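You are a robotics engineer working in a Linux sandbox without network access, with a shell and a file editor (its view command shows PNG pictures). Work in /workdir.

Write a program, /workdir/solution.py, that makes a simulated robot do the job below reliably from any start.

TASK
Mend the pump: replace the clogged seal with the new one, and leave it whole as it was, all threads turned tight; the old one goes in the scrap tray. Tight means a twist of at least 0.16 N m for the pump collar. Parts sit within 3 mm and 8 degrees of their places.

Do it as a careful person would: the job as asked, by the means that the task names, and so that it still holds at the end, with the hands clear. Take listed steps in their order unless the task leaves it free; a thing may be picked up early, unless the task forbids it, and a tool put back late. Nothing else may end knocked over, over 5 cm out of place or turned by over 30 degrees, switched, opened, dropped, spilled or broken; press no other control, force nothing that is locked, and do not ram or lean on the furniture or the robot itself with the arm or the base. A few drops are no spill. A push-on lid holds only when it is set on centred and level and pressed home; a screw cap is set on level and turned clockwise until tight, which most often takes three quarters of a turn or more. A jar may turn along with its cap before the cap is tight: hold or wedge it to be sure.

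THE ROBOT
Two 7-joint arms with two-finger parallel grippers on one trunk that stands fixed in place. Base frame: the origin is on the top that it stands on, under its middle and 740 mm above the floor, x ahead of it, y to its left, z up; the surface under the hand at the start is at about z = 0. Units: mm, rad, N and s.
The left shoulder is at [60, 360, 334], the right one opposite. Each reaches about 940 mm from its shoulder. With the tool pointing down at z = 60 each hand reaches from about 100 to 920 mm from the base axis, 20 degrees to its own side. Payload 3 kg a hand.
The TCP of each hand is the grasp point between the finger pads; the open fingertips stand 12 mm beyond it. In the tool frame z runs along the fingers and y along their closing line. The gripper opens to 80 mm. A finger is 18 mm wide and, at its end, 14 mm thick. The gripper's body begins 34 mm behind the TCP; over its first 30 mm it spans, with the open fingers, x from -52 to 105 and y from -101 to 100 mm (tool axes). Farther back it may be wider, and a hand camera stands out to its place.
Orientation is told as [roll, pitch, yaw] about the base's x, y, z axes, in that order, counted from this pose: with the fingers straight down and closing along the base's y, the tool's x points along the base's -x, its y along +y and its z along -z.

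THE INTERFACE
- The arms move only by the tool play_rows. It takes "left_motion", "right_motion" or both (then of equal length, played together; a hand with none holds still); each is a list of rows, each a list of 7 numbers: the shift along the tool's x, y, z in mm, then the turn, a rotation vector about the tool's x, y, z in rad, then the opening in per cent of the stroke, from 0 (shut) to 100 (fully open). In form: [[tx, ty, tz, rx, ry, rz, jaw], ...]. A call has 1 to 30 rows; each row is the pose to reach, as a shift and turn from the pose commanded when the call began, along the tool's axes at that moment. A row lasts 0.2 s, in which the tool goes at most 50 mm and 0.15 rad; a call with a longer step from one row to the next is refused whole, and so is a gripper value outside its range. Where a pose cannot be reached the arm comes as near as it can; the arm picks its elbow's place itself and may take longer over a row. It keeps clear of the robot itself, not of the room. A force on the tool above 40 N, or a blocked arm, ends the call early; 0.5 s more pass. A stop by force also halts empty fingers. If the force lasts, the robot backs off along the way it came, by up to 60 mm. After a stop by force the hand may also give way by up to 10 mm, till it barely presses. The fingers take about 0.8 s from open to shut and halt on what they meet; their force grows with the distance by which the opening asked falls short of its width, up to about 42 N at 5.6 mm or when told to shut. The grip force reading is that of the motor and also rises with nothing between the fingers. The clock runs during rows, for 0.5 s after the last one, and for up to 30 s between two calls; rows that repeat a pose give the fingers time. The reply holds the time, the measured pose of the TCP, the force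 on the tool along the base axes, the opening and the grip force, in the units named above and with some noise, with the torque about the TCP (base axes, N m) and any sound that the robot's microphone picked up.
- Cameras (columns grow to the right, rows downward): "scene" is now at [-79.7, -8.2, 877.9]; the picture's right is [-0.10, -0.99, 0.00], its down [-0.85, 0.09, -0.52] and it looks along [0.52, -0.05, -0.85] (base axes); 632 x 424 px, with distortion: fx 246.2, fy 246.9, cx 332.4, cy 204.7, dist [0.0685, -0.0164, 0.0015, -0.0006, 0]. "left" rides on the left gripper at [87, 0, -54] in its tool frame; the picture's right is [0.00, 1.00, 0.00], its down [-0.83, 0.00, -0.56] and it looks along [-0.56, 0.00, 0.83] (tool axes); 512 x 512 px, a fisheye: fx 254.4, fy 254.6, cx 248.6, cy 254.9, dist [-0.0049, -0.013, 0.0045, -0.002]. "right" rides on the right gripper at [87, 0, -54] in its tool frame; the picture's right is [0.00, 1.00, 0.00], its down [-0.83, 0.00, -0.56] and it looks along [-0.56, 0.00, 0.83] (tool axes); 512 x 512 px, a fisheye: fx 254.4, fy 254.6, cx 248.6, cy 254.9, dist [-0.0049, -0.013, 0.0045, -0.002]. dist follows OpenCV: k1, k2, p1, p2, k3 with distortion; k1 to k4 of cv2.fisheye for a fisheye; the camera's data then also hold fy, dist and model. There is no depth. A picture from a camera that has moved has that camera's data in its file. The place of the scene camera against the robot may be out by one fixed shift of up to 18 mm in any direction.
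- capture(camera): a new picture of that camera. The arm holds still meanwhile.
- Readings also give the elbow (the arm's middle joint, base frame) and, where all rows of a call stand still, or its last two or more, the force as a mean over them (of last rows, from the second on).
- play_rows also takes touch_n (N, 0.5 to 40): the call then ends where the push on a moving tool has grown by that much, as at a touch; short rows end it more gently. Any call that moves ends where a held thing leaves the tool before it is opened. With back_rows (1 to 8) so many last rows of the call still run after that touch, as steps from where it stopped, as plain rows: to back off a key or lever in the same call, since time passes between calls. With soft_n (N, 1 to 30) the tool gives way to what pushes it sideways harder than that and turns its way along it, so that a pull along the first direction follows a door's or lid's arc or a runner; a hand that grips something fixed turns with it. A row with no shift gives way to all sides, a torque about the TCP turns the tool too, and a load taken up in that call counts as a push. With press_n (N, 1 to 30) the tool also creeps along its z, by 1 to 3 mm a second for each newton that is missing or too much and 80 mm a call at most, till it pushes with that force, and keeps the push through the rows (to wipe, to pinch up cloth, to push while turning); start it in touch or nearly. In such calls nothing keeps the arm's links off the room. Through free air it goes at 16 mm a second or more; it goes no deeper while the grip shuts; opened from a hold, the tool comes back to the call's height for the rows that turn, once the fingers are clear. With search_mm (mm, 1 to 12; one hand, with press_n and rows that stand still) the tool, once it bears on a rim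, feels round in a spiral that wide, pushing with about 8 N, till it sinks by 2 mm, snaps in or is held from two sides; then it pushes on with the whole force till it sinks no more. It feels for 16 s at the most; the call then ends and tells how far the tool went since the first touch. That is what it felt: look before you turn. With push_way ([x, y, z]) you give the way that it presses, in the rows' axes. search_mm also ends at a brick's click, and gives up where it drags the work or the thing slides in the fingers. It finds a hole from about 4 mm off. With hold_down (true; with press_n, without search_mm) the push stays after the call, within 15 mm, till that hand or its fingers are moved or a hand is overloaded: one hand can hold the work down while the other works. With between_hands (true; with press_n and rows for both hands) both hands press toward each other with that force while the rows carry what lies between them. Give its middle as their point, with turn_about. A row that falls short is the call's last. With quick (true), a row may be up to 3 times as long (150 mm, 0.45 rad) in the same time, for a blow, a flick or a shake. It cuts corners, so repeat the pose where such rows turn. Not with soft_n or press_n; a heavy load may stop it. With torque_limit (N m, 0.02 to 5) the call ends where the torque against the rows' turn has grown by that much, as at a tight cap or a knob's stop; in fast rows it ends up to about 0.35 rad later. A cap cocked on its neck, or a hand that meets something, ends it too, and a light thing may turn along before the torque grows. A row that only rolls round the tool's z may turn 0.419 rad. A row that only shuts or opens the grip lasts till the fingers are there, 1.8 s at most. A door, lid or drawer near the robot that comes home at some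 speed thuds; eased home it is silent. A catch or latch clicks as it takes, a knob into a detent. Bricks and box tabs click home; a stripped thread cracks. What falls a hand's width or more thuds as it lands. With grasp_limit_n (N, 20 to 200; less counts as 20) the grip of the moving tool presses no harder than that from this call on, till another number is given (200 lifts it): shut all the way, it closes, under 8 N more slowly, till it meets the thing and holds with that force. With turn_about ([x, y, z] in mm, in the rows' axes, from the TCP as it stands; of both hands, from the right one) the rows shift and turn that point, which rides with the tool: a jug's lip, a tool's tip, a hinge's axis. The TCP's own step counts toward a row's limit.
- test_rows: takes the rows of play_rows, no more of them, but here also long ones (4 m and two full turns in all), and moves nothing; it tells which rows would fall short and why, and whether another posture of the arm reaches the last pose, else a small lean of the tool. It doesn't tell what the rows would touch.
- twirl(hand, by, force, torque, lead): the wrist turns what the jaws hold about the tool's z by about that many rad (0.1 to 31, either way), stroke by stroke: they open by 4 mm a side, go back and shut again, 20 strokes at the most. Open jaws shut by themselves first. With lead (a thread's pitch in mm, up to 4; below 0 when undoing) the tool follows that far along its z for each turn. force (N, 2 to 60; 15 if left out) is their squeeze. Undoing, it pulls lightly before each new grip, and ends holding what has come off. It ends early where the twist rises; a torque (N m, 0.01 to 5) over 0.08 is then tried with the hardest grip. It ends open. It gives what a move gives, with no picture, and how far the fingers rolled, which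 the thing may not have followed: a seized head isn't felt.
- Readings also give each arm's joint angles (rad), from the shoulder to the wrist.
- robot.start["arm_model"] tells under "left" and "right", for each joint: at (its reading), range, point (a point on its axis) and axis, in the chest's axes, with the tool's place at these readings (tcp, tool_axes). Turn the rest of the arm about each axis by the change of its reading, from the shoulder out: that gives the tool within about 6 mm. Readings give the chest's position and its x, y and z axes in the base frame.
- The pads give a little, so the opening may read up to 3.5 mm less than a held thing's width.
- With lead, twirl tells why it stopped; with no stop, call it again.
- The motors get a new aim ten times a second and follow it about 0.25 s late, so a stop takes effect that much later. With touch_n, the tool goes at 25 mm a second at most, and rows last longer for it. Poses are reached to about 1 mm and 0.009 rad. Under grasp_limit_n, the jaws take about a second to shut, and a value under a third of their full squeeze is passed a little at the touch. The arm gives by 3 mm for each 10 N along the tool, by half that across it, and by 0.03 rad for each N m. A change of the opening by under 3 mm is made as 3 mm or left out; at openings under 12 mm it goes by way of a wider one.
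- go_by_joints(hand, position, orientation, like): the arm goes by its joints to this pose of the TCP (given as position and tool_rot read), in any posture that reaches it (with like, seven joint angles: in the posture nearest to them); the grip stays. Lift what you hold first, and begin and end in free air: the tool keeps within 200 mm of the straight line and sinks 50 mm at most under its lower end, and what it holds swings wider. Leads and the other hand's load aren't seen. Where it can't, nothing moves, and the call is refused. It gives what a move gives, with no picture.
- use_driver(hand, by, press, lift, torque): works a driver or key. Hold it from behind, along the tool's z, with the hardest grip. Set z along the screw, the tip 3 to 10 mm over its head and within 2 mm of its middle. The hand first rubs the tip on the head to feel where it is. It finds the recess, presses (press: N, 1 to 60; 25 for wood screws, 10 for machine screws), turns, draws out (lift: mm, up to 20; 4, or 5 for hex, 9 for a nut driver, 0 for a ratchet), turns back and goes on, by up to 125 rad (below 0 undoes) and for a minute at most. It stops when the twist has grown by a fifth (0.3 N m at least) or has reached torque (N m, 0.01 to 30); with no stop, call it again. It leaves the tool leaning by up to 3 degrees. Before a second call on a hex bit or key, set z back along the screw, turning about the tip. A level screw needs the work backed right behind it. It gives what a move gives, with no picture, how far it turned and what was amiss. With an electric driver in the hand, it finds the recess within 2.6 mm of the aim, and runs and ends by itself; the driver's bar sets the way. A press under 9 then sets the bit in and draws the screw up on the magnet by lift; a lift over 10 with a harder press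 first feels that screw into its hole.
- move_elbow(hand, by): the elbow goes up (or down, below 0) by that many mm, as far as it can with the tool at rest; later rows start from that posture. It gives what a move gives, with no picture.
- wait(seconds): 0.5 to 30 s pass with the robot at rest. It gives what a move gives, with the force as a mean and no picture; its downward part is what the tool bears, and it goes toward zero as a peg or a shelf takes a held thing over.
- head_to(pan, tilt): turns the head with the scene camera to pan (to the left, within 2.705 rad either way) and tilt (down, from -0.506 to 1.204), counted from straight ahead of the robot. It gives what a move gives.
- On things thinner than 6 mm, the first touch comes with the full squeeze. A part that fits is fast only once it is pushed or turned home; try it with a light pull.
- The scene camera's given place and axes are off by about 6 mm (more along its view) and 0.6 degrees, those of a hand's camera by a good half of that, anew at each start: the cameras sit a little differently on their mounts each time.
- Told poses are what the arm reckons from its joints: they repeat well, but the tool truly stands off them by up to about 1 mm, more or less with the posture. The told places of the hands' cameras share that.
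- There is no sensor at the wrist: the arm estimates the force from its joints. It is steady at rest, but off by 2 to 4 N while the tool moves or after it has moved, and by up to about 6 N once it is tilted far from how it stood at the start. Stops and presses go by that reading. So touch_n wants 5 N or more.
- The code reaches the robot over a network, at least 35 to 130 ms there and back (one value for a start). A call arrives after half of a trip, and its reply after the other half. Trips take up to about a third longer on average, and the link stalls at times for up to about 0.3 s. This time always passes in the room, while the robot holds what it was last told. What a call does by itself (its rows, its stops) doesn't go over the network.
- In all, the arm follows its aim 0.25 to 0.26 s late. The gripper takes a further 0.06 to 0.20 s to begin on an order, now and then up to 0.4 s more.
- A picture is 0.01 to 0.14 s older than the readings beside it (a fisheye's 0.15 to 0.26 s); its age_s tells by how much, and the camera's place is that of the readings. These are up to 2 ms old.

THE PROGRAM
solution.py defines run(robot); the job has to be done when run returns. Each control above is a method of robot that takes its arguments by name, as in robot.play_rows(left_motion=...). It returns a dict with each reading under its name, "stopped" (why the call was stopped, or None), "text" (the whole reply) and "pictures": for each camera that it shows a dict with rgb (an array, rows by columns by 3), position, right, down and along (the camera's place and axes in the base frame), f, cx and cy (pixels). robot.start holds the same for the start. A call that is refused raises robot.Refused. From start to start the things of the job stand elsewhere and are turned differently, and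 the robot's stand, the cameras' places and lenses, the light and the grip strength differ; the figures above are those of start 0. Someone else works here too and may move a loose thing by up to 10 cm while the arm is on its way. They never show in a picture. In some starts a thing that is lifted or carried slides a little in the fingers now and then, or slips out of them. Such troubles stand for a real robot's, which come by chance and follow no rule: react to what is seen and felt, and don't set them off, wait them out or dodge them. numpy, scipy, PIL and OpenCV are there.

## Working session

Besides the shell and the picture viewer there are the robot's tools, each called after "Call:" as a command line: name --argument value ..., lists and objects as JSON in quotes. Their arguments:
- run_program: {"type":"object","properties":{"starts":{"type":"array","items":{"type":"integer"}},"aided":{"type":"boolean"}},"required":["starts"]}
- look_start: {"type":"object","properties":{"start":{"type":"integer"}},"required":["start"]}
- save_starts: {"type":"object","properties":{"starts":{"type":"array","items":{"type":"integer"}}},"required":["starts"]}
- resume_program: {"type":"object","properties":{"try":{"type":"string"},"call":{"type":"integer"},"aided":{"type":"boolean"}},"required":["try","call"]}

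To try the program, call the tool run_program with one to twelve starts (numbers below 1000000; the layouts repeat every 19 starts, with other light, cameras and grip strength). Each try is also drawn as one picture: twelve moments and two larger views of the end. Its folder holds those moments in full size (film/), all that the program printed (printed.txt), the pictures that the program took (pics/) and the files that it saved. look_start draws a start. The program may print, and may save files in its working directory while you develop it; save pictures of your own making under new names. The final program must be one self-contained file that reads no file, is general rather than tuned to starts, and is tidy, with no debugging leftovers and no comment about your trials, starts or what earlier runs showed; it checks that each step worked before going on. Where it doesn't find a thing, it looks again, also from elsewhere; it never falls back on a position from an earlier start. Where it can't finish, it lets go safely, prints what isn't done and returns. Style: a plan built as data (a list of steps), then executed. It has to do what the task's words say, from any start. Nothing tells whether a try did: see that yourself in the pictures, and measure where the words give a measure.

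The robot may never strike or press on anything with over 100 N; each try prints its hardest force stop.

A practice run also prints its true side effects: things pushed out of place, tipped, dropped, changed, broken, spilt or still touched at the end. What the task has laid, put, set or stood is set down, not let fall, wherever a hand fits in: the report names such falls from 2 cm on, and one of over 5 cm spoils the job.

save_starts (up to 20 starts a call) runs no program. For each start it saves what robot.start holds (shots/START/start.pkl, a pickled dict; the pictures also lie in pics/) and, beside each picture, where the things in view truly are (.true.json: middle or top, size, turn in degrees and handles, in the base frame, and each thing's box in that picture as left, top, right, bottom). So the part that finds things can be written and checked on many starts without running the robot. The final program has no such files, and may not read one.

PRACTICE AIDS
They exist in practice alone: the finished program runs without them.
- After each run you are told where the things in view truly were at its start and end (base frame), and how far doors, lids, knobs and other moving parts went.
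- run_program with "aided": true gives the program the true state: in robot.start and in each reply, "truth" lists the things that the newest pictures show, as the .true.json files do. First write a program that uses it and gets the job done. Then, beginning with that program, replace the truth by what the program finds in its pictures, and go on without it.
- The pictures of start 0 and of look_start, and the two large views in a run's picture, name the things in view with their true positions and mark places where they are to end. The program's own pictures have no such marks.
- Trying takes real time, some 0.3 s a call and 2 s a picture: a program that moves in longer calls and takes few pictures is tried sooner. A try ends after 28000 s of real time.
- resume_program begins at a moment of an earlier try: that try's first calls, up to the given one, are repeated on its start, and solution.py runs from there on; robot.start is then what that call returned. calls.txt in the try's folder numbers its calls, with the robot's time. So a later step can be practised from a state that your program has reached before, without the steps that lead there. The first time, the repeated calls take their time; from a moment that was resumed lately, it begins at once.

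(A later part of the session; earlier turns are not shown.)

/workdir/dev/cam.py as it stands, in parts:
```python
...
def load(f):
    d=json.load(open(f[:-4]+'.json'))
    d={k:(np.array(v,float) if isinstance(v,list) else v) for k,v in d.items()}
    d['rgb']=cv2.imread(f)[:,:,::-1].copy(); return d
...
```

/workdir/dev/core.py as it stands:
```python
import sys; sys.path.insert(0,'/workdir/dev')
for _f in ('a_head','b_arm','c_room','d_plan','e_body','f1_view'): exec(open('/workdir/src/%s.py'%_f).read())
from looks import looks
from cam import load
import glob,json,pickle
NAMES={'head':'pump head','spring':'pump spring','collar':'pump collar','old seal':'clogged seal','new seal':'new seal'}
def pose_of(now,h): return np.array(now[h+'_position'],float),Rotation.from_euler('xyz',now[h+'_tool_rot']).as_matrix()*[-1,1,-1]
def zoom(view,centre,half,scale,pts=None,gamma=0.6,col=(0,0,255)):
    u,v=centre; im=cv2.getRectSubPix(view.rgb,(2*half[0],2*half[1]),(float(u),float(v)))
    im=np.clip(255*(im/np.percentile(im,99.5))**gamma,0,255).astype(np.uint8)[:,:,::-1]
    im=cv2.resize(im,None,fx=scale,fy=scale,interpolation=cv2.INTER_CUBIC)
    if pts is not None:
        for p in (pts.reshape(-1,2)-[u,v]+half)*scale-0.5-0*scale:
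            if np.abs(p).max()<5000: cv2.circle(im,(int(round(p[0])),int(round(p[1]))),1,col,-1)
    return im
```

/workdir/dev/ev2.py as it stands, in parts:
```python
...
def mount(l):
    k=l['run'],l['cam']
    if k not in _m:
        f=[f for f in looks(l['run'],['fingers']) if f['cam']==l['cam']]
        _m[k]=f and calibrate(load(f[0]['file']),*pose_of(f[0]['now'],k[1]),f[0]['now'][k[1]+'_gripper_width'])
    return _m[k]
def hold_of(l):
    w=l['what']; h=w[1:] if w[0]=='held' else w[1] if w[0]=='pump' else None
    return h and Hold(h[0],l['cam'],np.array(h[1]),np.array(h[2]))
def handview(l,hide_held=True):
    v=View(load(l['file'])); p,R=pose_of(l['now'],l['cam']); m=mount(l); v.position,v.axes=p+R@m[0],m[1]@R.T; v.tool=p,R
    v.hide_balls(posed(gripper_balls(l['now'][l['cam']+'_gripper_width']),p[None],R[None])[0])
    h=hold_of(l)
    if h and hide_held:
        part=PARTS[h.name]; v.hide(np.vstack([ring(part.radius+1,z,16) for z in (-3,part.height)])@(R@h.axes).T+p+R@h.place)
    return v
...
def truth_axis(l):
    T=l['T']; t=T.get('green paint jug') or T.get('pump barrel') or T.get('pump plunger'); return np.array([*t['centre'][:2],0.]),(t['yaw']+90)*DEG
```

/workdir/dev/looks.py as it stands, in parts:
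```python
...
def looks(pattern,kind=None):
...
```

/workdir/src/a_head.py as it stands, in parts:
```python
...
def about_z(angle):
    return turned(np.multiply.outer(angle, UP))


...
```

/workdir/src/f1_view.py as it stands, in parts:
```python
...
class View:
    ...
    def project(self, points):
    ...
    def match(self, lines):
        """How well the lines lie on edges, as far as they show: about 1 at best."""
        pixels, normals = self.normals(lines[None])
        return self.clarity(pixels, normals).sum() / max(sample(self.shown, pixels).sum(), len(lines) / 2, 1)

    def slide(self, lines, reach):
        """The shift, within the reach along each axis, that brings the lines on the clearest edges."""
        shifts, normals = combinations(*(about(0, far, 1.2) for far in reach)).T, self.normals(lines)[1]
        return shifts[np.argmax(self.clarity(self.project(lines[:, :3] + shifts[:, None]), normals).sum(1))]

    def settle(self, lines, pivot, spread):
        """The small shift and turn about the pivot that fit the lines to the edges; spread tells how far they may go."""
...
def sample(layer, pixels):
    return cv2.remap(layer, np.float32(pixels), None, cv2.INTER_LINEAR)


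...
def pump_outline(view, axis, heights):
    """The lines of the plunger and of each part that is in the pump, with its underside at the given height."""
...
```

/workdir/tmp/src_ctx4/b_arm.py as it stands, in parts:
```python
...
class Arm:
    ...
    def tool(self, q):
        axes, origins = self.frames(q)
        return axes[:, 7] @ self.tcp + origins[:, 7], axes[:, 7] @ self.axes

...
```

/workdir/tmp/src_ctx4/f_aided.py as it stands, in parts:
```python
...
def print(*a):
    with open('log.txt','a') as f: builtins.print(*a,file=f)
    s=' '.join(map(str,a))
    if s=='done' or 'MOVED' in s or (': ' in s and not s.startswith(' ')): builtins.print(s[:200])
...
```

View /workdir/tmp/m2.png

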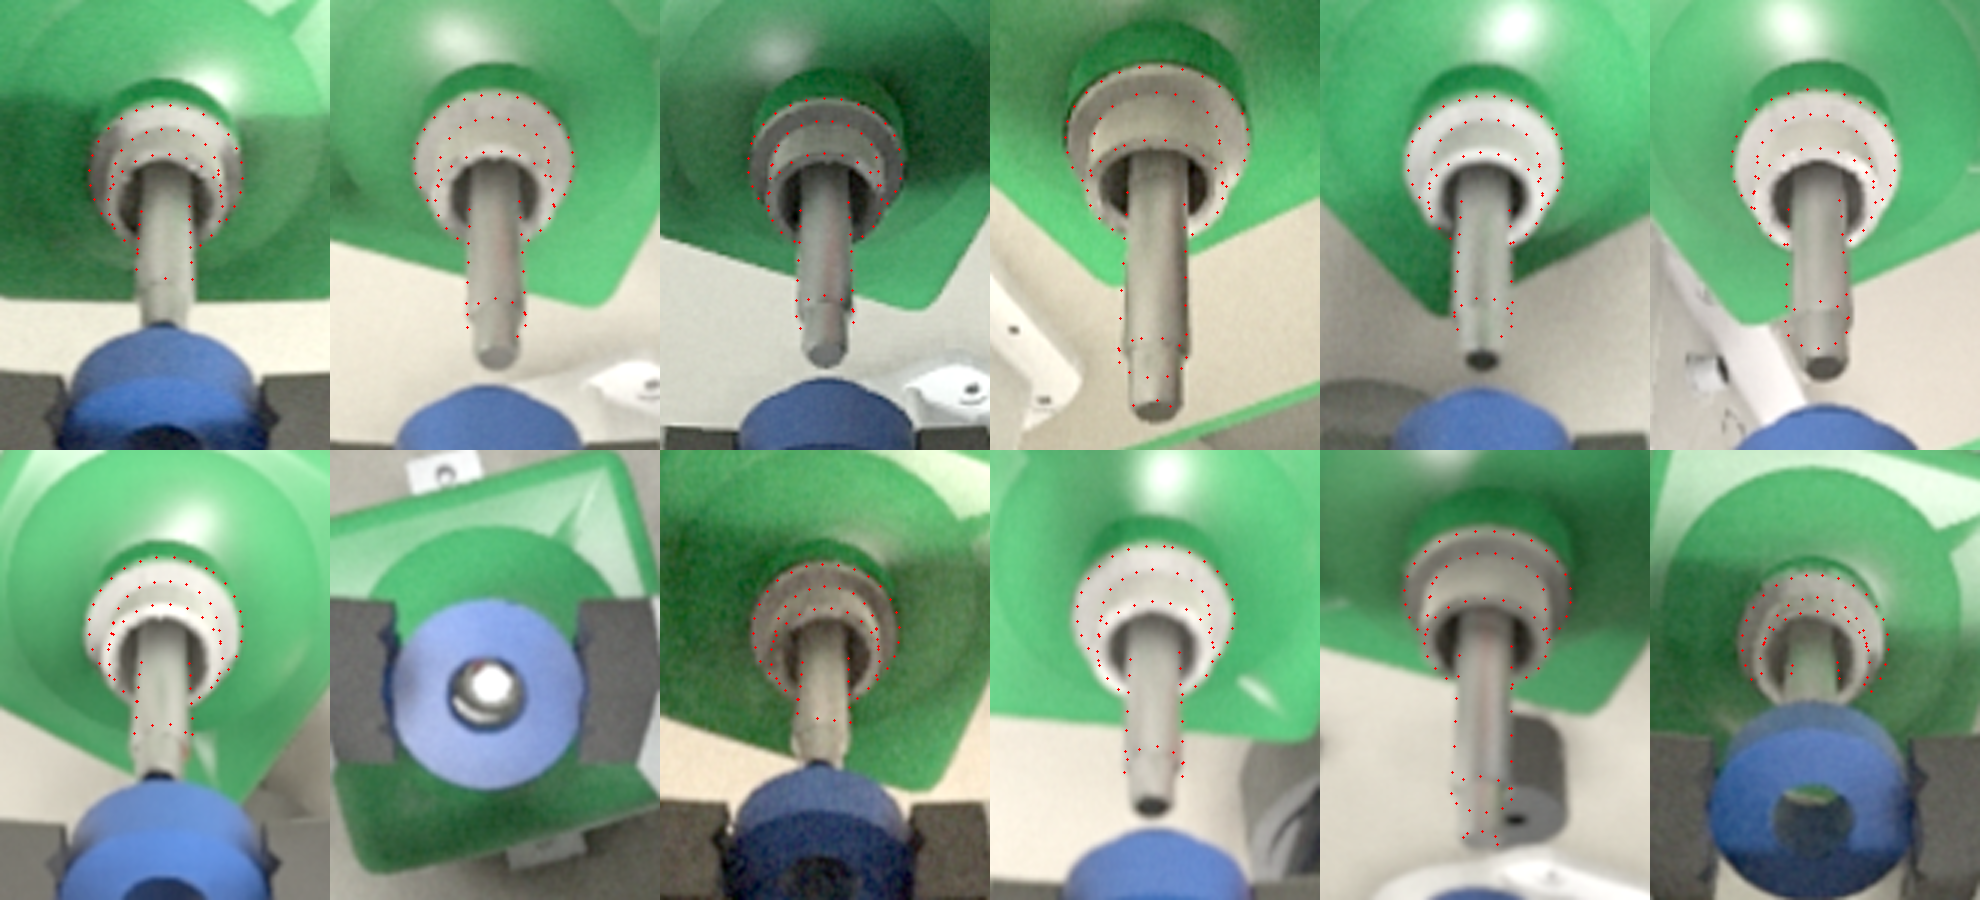

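```bash
cd /workdir; export OMP_NUM_THREADS=1; cat > tmp/c3.py <<'EOF'
exec(open('dev/ev2.py').read())
L=[l for l in looks('02[0-3]*',['pump']) if mount(l) and hold_of(l) and hold_of(l).name=='new seal']
V=[(handview(l),truth_axis(l)[0]) for l in L]
rnd=np.random.default_rng(0)
for B in [BARREL]+[BARREL+((r,107,107),) for r in (8.5,9,9.5)]+[((17.5,91,92.5),(12,92.5,107),(9,107,107),(5,100,143),(2.8,152,152)),((17.5,93,93),(12,93,107),(9,107,107),(5,100,143),(2.8,152,152)),((17.5,92,92),(12,92,107),(9,107,107),(5,100,143),(2.8,152,152)),((17.5,92.5,92.5),(12,92.5,106),(9,106,106),(5,100,143),(2.8,152,152))]:
    BARREL=B; E=[]
    for v,c in V:
        a=c+rnd.uniform(-1,1,3)*[2,2,0]
        O=lambda a:np.vstack([*pump_outline(v,a,{}).values()])
        a=a+v.slide(O(a),(4,4,0))
        for _ in range(2): a=a+v.settle(O(a),a,(2,2,0,0,0,0))[0]
        vis=sample(v.shown,v.project(O(a)[None,:,:3])).mean()
        Z=about_z(math.atan2(*v.tool[1][1::-1,0]))
        E.append([*((a-c)@Z)[:2],v.match(O(a)),vis])
    E=np.array(E); g=E[:,3]>0.3; print(B,'\n   ',g.sum(),E[g].mean(0),E[g].std(0),E[g].min(0),E[g].max(0), E[~g])
EOF
python3 tmp/c3.py
```

```text
((17.5, 92.5, 92.5), (12, 92.5, 107), (5, 100, 143), (2.8, 152, 152)) 
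    15 [-0.31  0.26  0.45  0.83] [0.79 0.55 0.05 0.14] [-1.52 -0.83  0.36  0.43] [1.04 1.54 0.53 0.99] [[ 4.22 -4.39  0.    0.08]]
((17.5, 92.5, 92.5), (12, 92.5, 107), (5, 100, 143), (2.8, 152, 152), (8.5, 107, 107)) 
    15 [0.28 0.19 0.42 0.85] [0.92 0.46 0.04 0.13] [-1.18 -0.84  0.33  0.44] [2.46 0.83 0.47 0.99] [[ 4.38 -4.39  0.    0.07]]
((17.5, 92.5, 92.5), (12, 92.5, 107), (5, 100, 143), (2.8, 152, 152), (9, 107, 107)) 
    15 [0.36 0.21 0.46 0.85] [0.68 0.47 0.04 0.13] [-0.7  -0.82  0.37  0.44] [1.66 1.1  0.52 0.99] [[ 3.52 -4.6   0.    0.06]]
((17.5, 92.5, 92.5), (12, 92.5, 107), (5, 100, 143), (2.8, 152, 152), (9.5, 107, 107)) 
    15 [0.21 0.24 0.5  0.85] [0.63 0.48 0.04 0.13] [-0.84 -0.81  0.4   0.44] [1.08 1.25 0.58 0.99] [[ 5.73 -3.65  0.    0.1 ]]
((17.5, 91, 92.5), (12, 92.5, 107), (9, 107, 107), (5, 100, 143), (2.8, 152, 152)) 
    15 [0.01 0.25 0.52 0.87] [0.61 0.48 0.06 0.12] [-1.09 -0.83  0.43  0.51] [1.05 1.2  0.67 0.99] [[ 4.6  -1.58  0.    0.13]]
((17.5, 93, 93), (12, 93, 107), (9, 107, 107), (5, 100, 143), (2.8, 152, 152)) 
    15 [0.58 0.21 0.47 0.86] [0.67 0.47 0.04 0.13] [-0.58 -0.81  0.37  0.44] [1.69 1.1  0.53 1.  ] [[ 3.51 -3.71  0.    0.07]]
((17.5, 92, 92), (12, 92, 107), (9, 107, 107), (5, 100, 143), (2.8, 152, 152)) 
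    15 [0.09 0.22 0.45 0.85] [0.72 0.47 0.04 0.13] [-1.02 -0.84  0.36  0.44] [1.64 1.1  0.52 0.99] [[ 6.12 -3.46  0.    0.11]]
((17.5, 92.5, 92.5), (12, 92.5, 106), (9, 106, 106), (5, 100, 143), (2.8, 152, 152)) 
    15 [0.34 0.22 0.47 0.85] [0.64 0.48 0.04 0.13] [-0.64 -0.79  0.37  0.44] [1.54 1.13 0.53 0.99] [[ 4.6  -0.86  0.    0.09]]
```

```bash
cd /workdir; ls runs | tr '\n' ' '; echo; cut -c1-220 runs/022_start4/log.txt | head -220; cat runs/022_start4/printed.txt | tail -20
```

```text
002_start1 003_start2 004_start2 005_start2 006_start2 007_start2 008_start2 009_start2 010_start2 011_start2 012_start2 013_start2 014_start2 015_start9 016_start2 017_start2 019_start0 019_start2 020_start1 020_start3 020_start4 020_start5 020_start6 020_start7 021_start5 022_start13 022_start4 022_start5 022_start6 022_start7 022_start9 023_start103 023_start105 023_start106 023_start107 023_start109 023_start110 023_start111 023_start112 023_start113 023_start114 023_start115 023_start116 024_start11 024_start18 024_start8 
put the spring back t=533.6
  pick spring right [256. -60.  16.] [-110.    0.    0.]
   glance t=536  leaflet 0.35/0.36/2 tray 0.46/0.97/7
   glance t=555  leaflet 0.73/0.74/0 tray 0.34/0.95/7
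  put spring pump right [ 70. 150. 135.] [-80.   0.  -0.]
   in hand spring [ 0.   0.5 -0.1]
  spring rests at 120.4
press the head on t=573.8
  pick head right [ 300. -180.   18.] [60. 15.  0.]
   glance t=581  leaflet 0.39/0.40/1 tray 0.42/0.91/7
   glance t=604  leaflet 0.73/0.73/0 tray 0.28/0.93/7
  put head pump right [ 70. 150. 161.] [-41.  15.   0.]
   in hand head [ 0.5 -0.4  0.3]
  head rests at 149.3
   | play_rows heard: snap
  pressed with 19.8 heard: snap 0.0005271372791071371
take the hands clear t=632.8
   glance t=634  leaflet 0.28/0.30/10 tray 0.34/0.90/7
   glance t=645  leaflet 0.69/0.69/0 tray 0.29/0.93/7
donecut: runs/022_start4/log.txt: No such file or directory
```

```bash
cd /workdir; for d in runs/02[23]*; do echo $d; grep -h -B2 -A0 "more" $d/log.txt | grep -v "^   |" | cut -c1-150; grep -h "pressed with\|rests at" $d/log.txt | cut -c1-160; done | head -190
```

```text
runs/022_start13
runs/022_start4
runs/022_start5
runs/022_start6
runs/022_start7
runs/022_start9
runs/023_start103
  turned 18.81692608376069 [168.6  49.2 119.2] [-0.12, -0.04, -0.18] [-1.3, 2.3, -0.3] False
   more -0.19199904681618732 True [-0.27, 0.1, 0.05]
   more -0.055999999999999966 False [-0.23, 0.28, -0.09]
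   more -0.013999999999999707 False [-0.15, 0.08, -0.07]
  new seal rests at 101.0
  collar rests at 89.2
  spring rests at 120.3
  head rests at 149.1
  pressed with 18.2 heard: snap -0.39989324282623784
runs/023_start105
runs/023_start106
  turned 18.898937478255377 [120.8 100.  118.7] [-0.01, -0.21, -0.06] [-1.8, -0.9, 1.4] False
   more -0.03599999999999995 False [0.01, 0.05, 0.01]
   more -0.040000000000000396 False [0.05, -0.13, 0.23]
   more -0.17799999999999985 False [-0.03, -0.17, 0.18]
  new seal rests at 101.0
  collar rests at 89.1
  spring rests at 119.9
  head rests at 149.3
  pressed with 20.0 heard: snap -0.5014005550456488
runs/023_start107
  turned 18.90191244811302 [170.2  49.2 119.4] [-0.2, -0.27, -0.24] [-0.5, -1.5, 1.0] False
   more -0.1019977480413358 False [-0.07, -0.15, -0.04]
   more -0.1660059987328312 False [-0.2, -0.23, -0.07]
   more -0.003000089842481929 False [-0.19, -0.18, -0.14]
  new seal rests at 100.8
  collar rests at 89.2
  spring rests at 120.3
  head rests at 147.8
  pressed with 20.8 heard: snap -2.901133154252051
runs/023_start109
  turned 18.872927956001604 [120.4  99.4 119.4] [-0.31, -0.12, -0.18] [-0.1, 1.7, -1.3] False
   more -0.02799999999999994 False [-0.39, -0.26, -0.07]
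   more -0.013999999999999707 False [-0.36, -0.29, -0.13]
   more -0.01701224959169015 False [-0.35, -0.24, -0.28]
  new seal rests at 102.0
  collar rests at 89.3
  spring rests at 120.3
  head rests at 149.0
  pressed with 15.8 heard: snap -0.4994252641951391
runs/023_start110
runs/023_start111
  turned 19.030910477864555 [170.4 151.4 118.9] [-0.02, 0.1, 0.04] [2.2, 1.8, -0.3] False
   more -0.011000000000000038 False [0.22, 0.08, 0.12]
   more -3.791941583758396e-06 False [0.17, 0.16, 0.16]
   more 8.326672684688674e-17 False [0.23, 0.12, 0.17]
  new seal rests at 101.0
  collar rests at 89.3
  spring rests at 120.3
  head rests at 149.1
  pressed with 19.4 heard: snap -0.7008531461979999
runs/023_start112
runs/023_start113
  turned 18.877917907835023 [170.3 149.6 119.7] [0.05, -0.01, -0.19] [-0.4, -1.3, 0.9] False
   more -0.018000228374498578 False [-0.03, 0.12, -0.06]
   more -0.02200000000000016 False [-0.08, 0.01, 0.01]
   more -0.18899999999999997 True [-0.05, 0.08, 0.33]
  new seal rests at 101.0
  collar rests at 89.8
  spring rests at 120.2
  head rests at 149.1
  pressed with 18.0 heard: snap -0.30040615876418997
runs/023_start114
  turned 18.91192007784603 [120.   99.8 119.1] [-0.04, 0.15, -0.12] [0.0, -2.2, 1.8] False
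   more -0.18199999999999986 True [0.07, 0.14, 0.27]
   more -0.0790000000000001 False [0.01, 0.19, 0.08]
   more -0.0040009424897452794 False [0.01, 0.2, 0.18]
  new seal rests at 101.1
  collar rests at 89.1
  spring rests at 120.4
  head rests at 148.9
  pressed with 18.5 heard: snap 0.10045090463634665
runs/023_start115
  turned 18.642926215023785 [170.   50.2 118.8] [0.39, 0.04, -0.1] [-1.8, -1.2, 0.5] False
   more -0.1799997719719343 True [0.2, 0.27, 0.48]
   more -0.09399982269215404 False [0.01, -0.03, 0.03]
   more -0.008999999999999814 False [0.03, -0.04, 0.11]
  new seal rests at 100.5
  collar rests at 89.1
  spring rests at 120.5
  head rests at 148.9
  pressed with 16.7 heard: snap 0.19999999999998863
runs/023_start116grep: runs/022_start13/log.txt: No such file or directory
grep: runs/022_start13/log.txt: No such file or directory
grep: runs/022_start4/log.txt: No such file or directory
grep: runs/022_start4/log.txt: No such file or directory
grep: runs/022_start5/log.txt: No such file or directory
grep: runs/022_start5/log.txt: No such file or directory
grep: runs/022_start6/log.txt: No such file or directory
grep: runs/022_start6/log.txt: No such file or directory
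grep: runs/022_start7/log.txt: No such file or directory
grep: runs/022_start7/log.txt: No such file or directory
grep: runs/022_start9/log.txt: No such file or directory
grep: runs/022_start9/log.txt: No such file or directory
```

```bash
cd /workdir; cut -c1-200 runs/023_start111/log.txt | grep -v glance | head -150; ls runs/023_start111; ls runs/023_start111/pics | wc -l
```

```text
look over the table t=0.0
find the pump t=16.7
pull the head off t=26.3
  holder touches at 88.4 84.44080986702586
  pull 191.5 -2.1 [-2.6, 1.5, 21.1] [210.4 190.1  88.1]
  pull 193.0 -5.3 [-2.6, 1.5, 21.1] [210.4 190.1  88.1]
  pull 193.1 -14.9 [-2.5, 1.3, 21.2] [210.4 190.1  88.1]
  pull 193.8 -20.6 [-1.6, 0.7, 21.5] [210.8 189.8  88.1]
   | play_rows heard: pop
  pull 199.4 0.1 [-2.1, -0.1, 20.9] [210.5 189.7  88. ]
set the head aside t=92.9
  put head table right [240.   0.  19.] [-135.   15.    0.]
   in hand head [-0.7  0.6 -0.1]
  set down at 0.1
set the spring aside t=105.0
  pick spring right [170. 150. 136.] [-150.    0.    0.]
  put spring table right [270. -75.  16.] [-160.    0.    0.]
   in hand spring [-1.5  0.6 -0.5]
  set down at -0.2
unscrew the collar t=137.2
  turned 4.003182072797509 [170.1 150.  122.5] [ 0.511  0.412  0.817  2.3   -0.525  0.621 -2.714] [1.2, 2.9, -0.1]
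  turned 8.00336661823257 [169.9 149.  124.5] [ 0.506  0.405  0.822  2.304 -0.518  0.621 -2.714] [-0.2, -0.8, 0.1]
  turned 12.00755268194834 [169.9 148.6 126.4] [ 0.501  0.398  0.827  2.306 -0.515  0.623 -2.714] [0.1, -1.3, 0.9]
  turned 16.005737989127926 [169.7 148.8 128.8] [ 0.518  0.382  0.812  2.307 -0.489  0.623 -2.723] [1.2, -1.8, -1.0]
  turned 20.00491641088102 [169.8 149.1 129.9] [ 0.52   0.379  0.81   2.307 -0.478  0.623 -2.735] [0.8, -0.2, -0.1]
  pull test 7.0 -0.2 None
set the collar aside t=213.1
  put collar table right [240. 285.  41.] [34.  0.  0.]
   in hand collar [ 0.1  0.1 -0.2]
  set down at -0.2
put the clogged seal in the scrap tray t=225.8
  pick old seal right [170. 149. 121.] [30.  0.  0.]
  put old seal tray right [ 146. -146.   24.] [-90.   0.   0.]
   in hand old seal [0.4 0.6 0.2]
  set down at -0.2
fit the new seal t=264.4
  pick new seal right [109. -28.  20.] [135. -42.   0.]
  put new seal pump right [169. 149. 121.] [109. -42.  -0.]
   in hand new seal [-0.1 -0.5  0.5]
  new seal rests at 101.0
set the collar on t=299.3
  pick collar right [240. 286.  41.] [-155.    0.    0.]
  put collar pump right [169. 150. 121.] [-152.   -0.    0.]
   in hand collar [-0.6  0.7  0.2]
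  collar rests at 89.3
turn the collar tight t=333.3
  turned 3.9971901351391965 [168.8 149.8 127.2] [-0.09, 0.14, -0.01] [1.3, -5.0, 4.7] True
  turned 7.993370134597633 [169.4 149.9 123.5] [0.15, 0.15, 0.0] [0.0, -3.9, 0.6] True
  turned 11.992551592269354 [169.6 150.1 121.7] [0.07, -0.04, 0.14] [0.2, -3.1, 0.4] True
  turned 15.99272363364213 [169.5 150.2 119.8] [0.1, -0.04, 0.09] [1.0, -3.1, 0.1] True
   | play_rows stopped in row 23 (right hand): the torque grew by the amount asked; the commanded pose is now the measured one
  turned 19.030910477864555 [170.4 151.4 118.9] [-0.02, 0.1, 0.04] [2.2, 1.8, -0.3] False
   | play_rows stopped in row 3 (right hand): the torque grew by the amount asked; the commanded pose is now the measured one
   more -0.011000000000000038 False [0.22, 0.08, 0.12]
   | play_rows stopped in row 3 (right hand): the torque grew by the amount asked; the commanded pose is now the measured one
   more -3.791941583758396e-06 False [0.17, 0.16, 0.16]
   | play_rows stopped in row 3 (right hand): the torque grew by the amount asked; the commanded pose is now the measured one
   more 8.326672684688674e-17 False [0.23, 0.12, 0.17]
put the spring back t=410.8
  pick spring right [270. -75.  16.] [-170.    0.    0.]
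  put spring pump right [169. 151. 135.] [-146.    0.    0.]
   in hand spring [-0.4  0.3  0.1]
  spring rests at 120.3
press the head on t=442.3
  pick head right [240.   1.  18.] [-120.    0.    0.]
  put head pump right [170. 150. 161.] [-141.   -0.   -0.]
   in hand head [0.2 0.6 0.4]
  head rests at 149.1
   | play_rows heard: snap
  pressed with 19.4 heard: snap -0.7008531461979999
take the hands clear t=480.1
done
calls.txt
film
film.png
log.txt
looks.json
pics
printed.txt
solution.py
90
```

```bash
cd /workdir; for s in 105 110 112 116; do echo == $s; grep -v "glance\|^    " runs/023_start$s/log.txt | tail -8 | cut -c1-330; done; cat runs/02*/log.txt | grep "^   |" | sed 's/[0-9.]\+/N/g' | cut -c1-170 | sort | uniq -c | sort -rn | head -30
```

```text
== 105
  set down at -0.3
set the spring aside t=119.6
  pick spring left [170. -50. 136.] [-76.   0.   0.]
  put spring table left [ 135. -195.   16.] [-65.   0.  -0.]
   in hand spring [-0.1  0.5  0.3]
   | play_rows left hand out of reach, approached as far as the arm can: row 7 (row 7: the arm would meet the robot's body; short by 4.0 mm and 0.0 rad)
  set down at 14.1
set the spring aside: something is in the way of the spring
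== 110
   REFUSED right 0 [1.143, 0.45, 0.173, 2.021, -0.01, 0.67, -2.599] [1.342, 0.61, -0.035, 1.872, 0.03, 0.661, -2.405] [208.  225.9 129.8] [225. 255.  86.] it found no way there; nothing moved
   REFUSED right 2 [1.143, 0.45, 0.173, 2.021, -0.01, 0.67, -2.599] [1.342, 0.61, -0.035, 1.872, 0.03, 0.661, -2.405] [208.  225.9 129.8] [225. 255.  86.] it found no way there; nothing moved
   REFUSED right 1 [1.143, 0.45, 0.173, 2.021, -0.01, 0.67, -2.599] [1.242, 0.53, 0.069, 1.947, 0.01, 0.666, -2.502] [208.  225.9 129.8] [216. 241. 108.] it found no way there; nothing moved
   REFUSED right 0 [1.162, 0.49, 0.154, 1.986, -0.023, 0.663, -2.536] [1.242, 0.53, 0.069, 1.947, 0.01, 0.666, -2.502] [211.8 233.9 119.4] [216. 241. 108.] it found no way there; nothing moved
   REFUSED right 2 [1.162, 0.49, 0.154, 1.986, -0.023, 0.663, -2.536] [1.342, 0.61, -0.035, 1.872, 0.03, 0.661, -2.405] [211.8 233.9 119.4] [225. 255.  86.] it found no way there; nothing moved
   REFUSED right 1 [1.162, 0.49, 0.154, 1.986, -0.023, 0.663, -2.536] [1.252, 0.55, 0.06, 1.929, 0.003, 0.662, -2.471] [211.8 233.9 119.4] [218. 245. 102.] it found no way there; nothing moved
   REFUSED right 0 [1.234, 0.517, 0.079, 1.96, 0.014, 0.66, -2.519] [1.252, 0.55, 0.06, 1.929, 0.003, 0.662, -2.471] [214.7 239.4 111. ] [218. 245. 102.] it found no way there; nothing moved
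set the collar aside: there is no free way for the right arm
== 112
  set down at -0.4
put the clogged seal in the scrap tray t=231.3
  pick old seal left [120. 100. 121.] [ 96. -15.   0.]
  put old seal tray left [ 147. -222.   24.] [-80. -15.   0.]
   in hand old seal [ 0.1 -0.2  0.1]
   | play_rows left hand out of reach, approached as far as the arm can: row 3 (row 3: the arm would meet the robot's body; short by 7.0 mm and 0.0 rad)
  set down at 37.1
put the clogged seal in the scrap tray: something is in the way of the old seal
== 116
   REFUSED right 0 [1.096, 0.658, 0.215, 1.717, -0.232, 0.525, 0.133] [1.112, 0.728, 0.193, 1.712, -0.251, 0.459, 0.147] [257.7 334.8 144.1] [257. 333. 104.] it found no way there; nothing moved
   REFUSED right 2 [0.738, 0.705, 0.56, 1.796, 0.066, 0.339, -0.332] [1.129, 0.798, 0.17, 1.706, -0.269, 0.393, 0.16] [277.  336.1 160.2] [255. 330.  63.] it found no way there; nothing moved
   REFUSED right 1 [0.935, 0.749, 0.361, 1.754, -0.099, 0.365, -0.089] [1.129, 0.798, 0.17, 1.706, -0.269, 0.393, 0.16] [262.9 332.9 105.3] [255. 330.  63.] it found no way there; nothing moved
   REFUSED right 0 [1.051, 0.768, 0.246, 1.735, -0.157, 0.368, 0.021] [1.129, 0.798, 0.17, 1.706, -0.269, 0.393, 0.16] [258.8 331.3  83. ] [255. 330.  63.] it found no way there; nothing moved
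   REFUSED right 2 [1.051, 0.768, 0.246, 1.735, -0.157, 0.368, 0.021] [1.129, 0.798, 0.17, 1.706, -0.269, 0.393, 0.16] [258.8 331.3  83. ] [255. 330.  63.] it found no way there; nothing moved
   REFUSED right 1 [1.051, 0.768, 0.246, 1.735, -0.157, 0.368, 0.021] [1.09, 0.783, 0.208, 1.721, -0.213, 0.381, 0.091] [258.8 331.3  83. ] [257. 331.  73.] it found no way there; nothing moved
   REFUSED right 0 [1.051, 0.768, 0.246, 1.735, -0.157, 0.368, 0.021] [1.07, 0.776, 0.227, 1.728, -0.185, 0.374, 0.056] [258.8 331.3  83. ] [257. 331.  78.] it found no way there; nothing moved
set the head aside: there is no free way for the right arm
     28    | play_rows stopped in row N (right hand): the torque grew by the amount asked; the commanded pose is now the measured one
     12    | play_rows heard: pop
      8    | play_rows heard: snap
      2    | play_rows left hand out of reach, approached as far as the arm can: row N (row N: the arm would meet the robot's body; short by N mm and N rad)
```

```bash
cd /workdir; python3 - <<'EOF'
import json,glob
for s in range(0,39):
    T={}
    for f in glob.glob(f'shots/{s}/pics/*.true.json')+glob.glob(f'shots/{s}/*.true.json'):
        d=json.load(open(f)); d=d if isinstance(d,list) else d.get('things',d)
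        for t in d: T[t['name']]=t
    if s==0: print(T.keys()); print(T['pump head'])
    print(s,[ (n[:9],T[n].get('yaw')) for n in T if any(k in n for k in ('head','jug','tray','leaf'))])
EOF
```

```text
dict_keys(['new seal', 'pump collar', 'pump head', 'scrap tray', 'pump leaflet', 'green paint jug'])
{'name': 'pump head', 'centre': [102.0, 100.0, 154.0], 'size': [34.0, 69.0, 22.0], 'yaw': -90.0, 'tilt': 0, 'foot_top_z': [143.0, 165.0]}
0 [('pump head', -90.0), ('scrap tra', -90.0), ('pump leaf', -87.0), ('green pai', -90.0)]
1 [('pump head', -90.0), ('scrap tra', -90.0), ('pump leaf', -87.0), ('green pai', -90.0)]
2 [('pump head', -90.0), ('scrap tra', 97.0), ('pump leaf', -85.0)]
3 [('pump head', -90.0), ('scrap tra', -180.0), ('pump leaf', -93.0), ('green pai', -90.0)]
4 [('pump head', -90.0), ('scrap tra', -90.0), ('pump leaf', -92.0)]
5 [('pump head', -90.0), ('scrap tra', -21.0), ('pump leaf', -107.0)]
6 [('pump head', -90.0), ('scrap tra', -90.0), ('pump leaf', -94.0)]
7 [('pump head', -90.0), ('scrap tra', 78.0), ('pump leaf', -93.0)]
8 [('pump head', -90.0), ('scrap tra', -90.0), ('pump leaf', -89.0)]
9 [('pump head', -90.0), ('scrap tra', -76.0), ('pump leaf', -84.0)]
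10 [('pump head', -90.0), ('scrap tra', 75.0), ('pump leaf', -104.0), ('green pai', -90.0)]
11 [('pump head', -90.0), ('scrap tra', -170.0), ('pump leaf', -89.0)]
12 [('pump head', -90.0), ('scrap tra', -98.0), ('pump leaf', -101.0), ('green pai', -90.0)]
13 [('pump head', -90.0), ('scrap tra', -22.0), ('pump leaf', -92.0)]
14 [('pump head', -90.0), ('scrap tra', -21.0), ('pump leaf', -97.0)]
15 [('pump head', -90.0), ('scrap tra', -90.0), ('pump leaf', -77.0)]
16 [('pump head', -90.0), ('scrap tra', -19.0), ('pump leaf', -90.0), ('green pai', -90.0)]
17 [('pump head', -90.0), ('scrap tra', -90.0), ('pump leaf', -79.0)]
18 [('pump head', -90.0), ('scrap tra', -90.0), ('pump leaf', -94.0), ('green pai', -90.0)]
19 [('pump head', -90.0), ('scrap tra', -90.0), ('pump leaf', -87.0)]
20 [('pump head', -90.0), ('scrap tra', -90.0), ('pump leaf', -87.0)]
21 [('pump head', -90.0), ('scrap tra', 97.0), ('pump leaf', -85.0)]
22 [('pump head', -90.0), ('scrap tra', -180.0), ('pump leaf', -93.0), ('green pai', -90.0)]
23 [('pump head', -90.0), ('scrap tra', -90.0), ('pump leaf', -92.0), ('green pai', -90.0)]
24 [('pump head', -90.0), ('scrap tra', -21.0), ('pump leaf', -107.0)]
25 [('pump head', -90.0), ('scrap tra', -90.0), ('pump leaf', -94.0)]
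26 [('pump head', -90.0), ('scrap tra', 78.0), ('pump leaf', -93.0)]
27 [('pump head', -90.0), ('scrap tra', -90.0), ('pump leaf', -89.0)]
28 [('pump head', -90.0), ('scrap tra', -76.0), ('pump leaf', -84.0), ('green pai', -90.0)]
29 [('pump head', -90.0), ('scrap tra', 75.0), ('pump leaf', -104.0)]
30 [('pump head', -90.0), ('scrap tra', -170.0), ('pump leaf', -89.0), ('green pai', -90.0)]
31 [('pump head', -90.0), ('scrap tra', -98.0), ('pump leaf', -101.0)]
32 [('pump head', -90.0), ('scrap tra', -22.0), ('pump leaf', -92.0), ('green pai', -90.0)]
33 [('pump head', -90.0), ('scrap tra', -21.0), ('pump leaf', -97.0)]
34 [('pump head', -90.0), ('scrap tra', -90.0), ('pump leaf', -77.0)]
35 [('pump head', -90.0), ('scrap tra', -19.0), ('pump leaf', -90.0)]
36 [('pump head', -90.0), ('scrap tra', -90.0), ('pump leaf', -79.0)]
37 [('pump head', -90.0), ('scrap tra', -90.0), ('pump leaf', -94.0)]
38 [('pump head', -90.0), ('scrap tra', -90.0), ('pump leaf', -87.0)]
```

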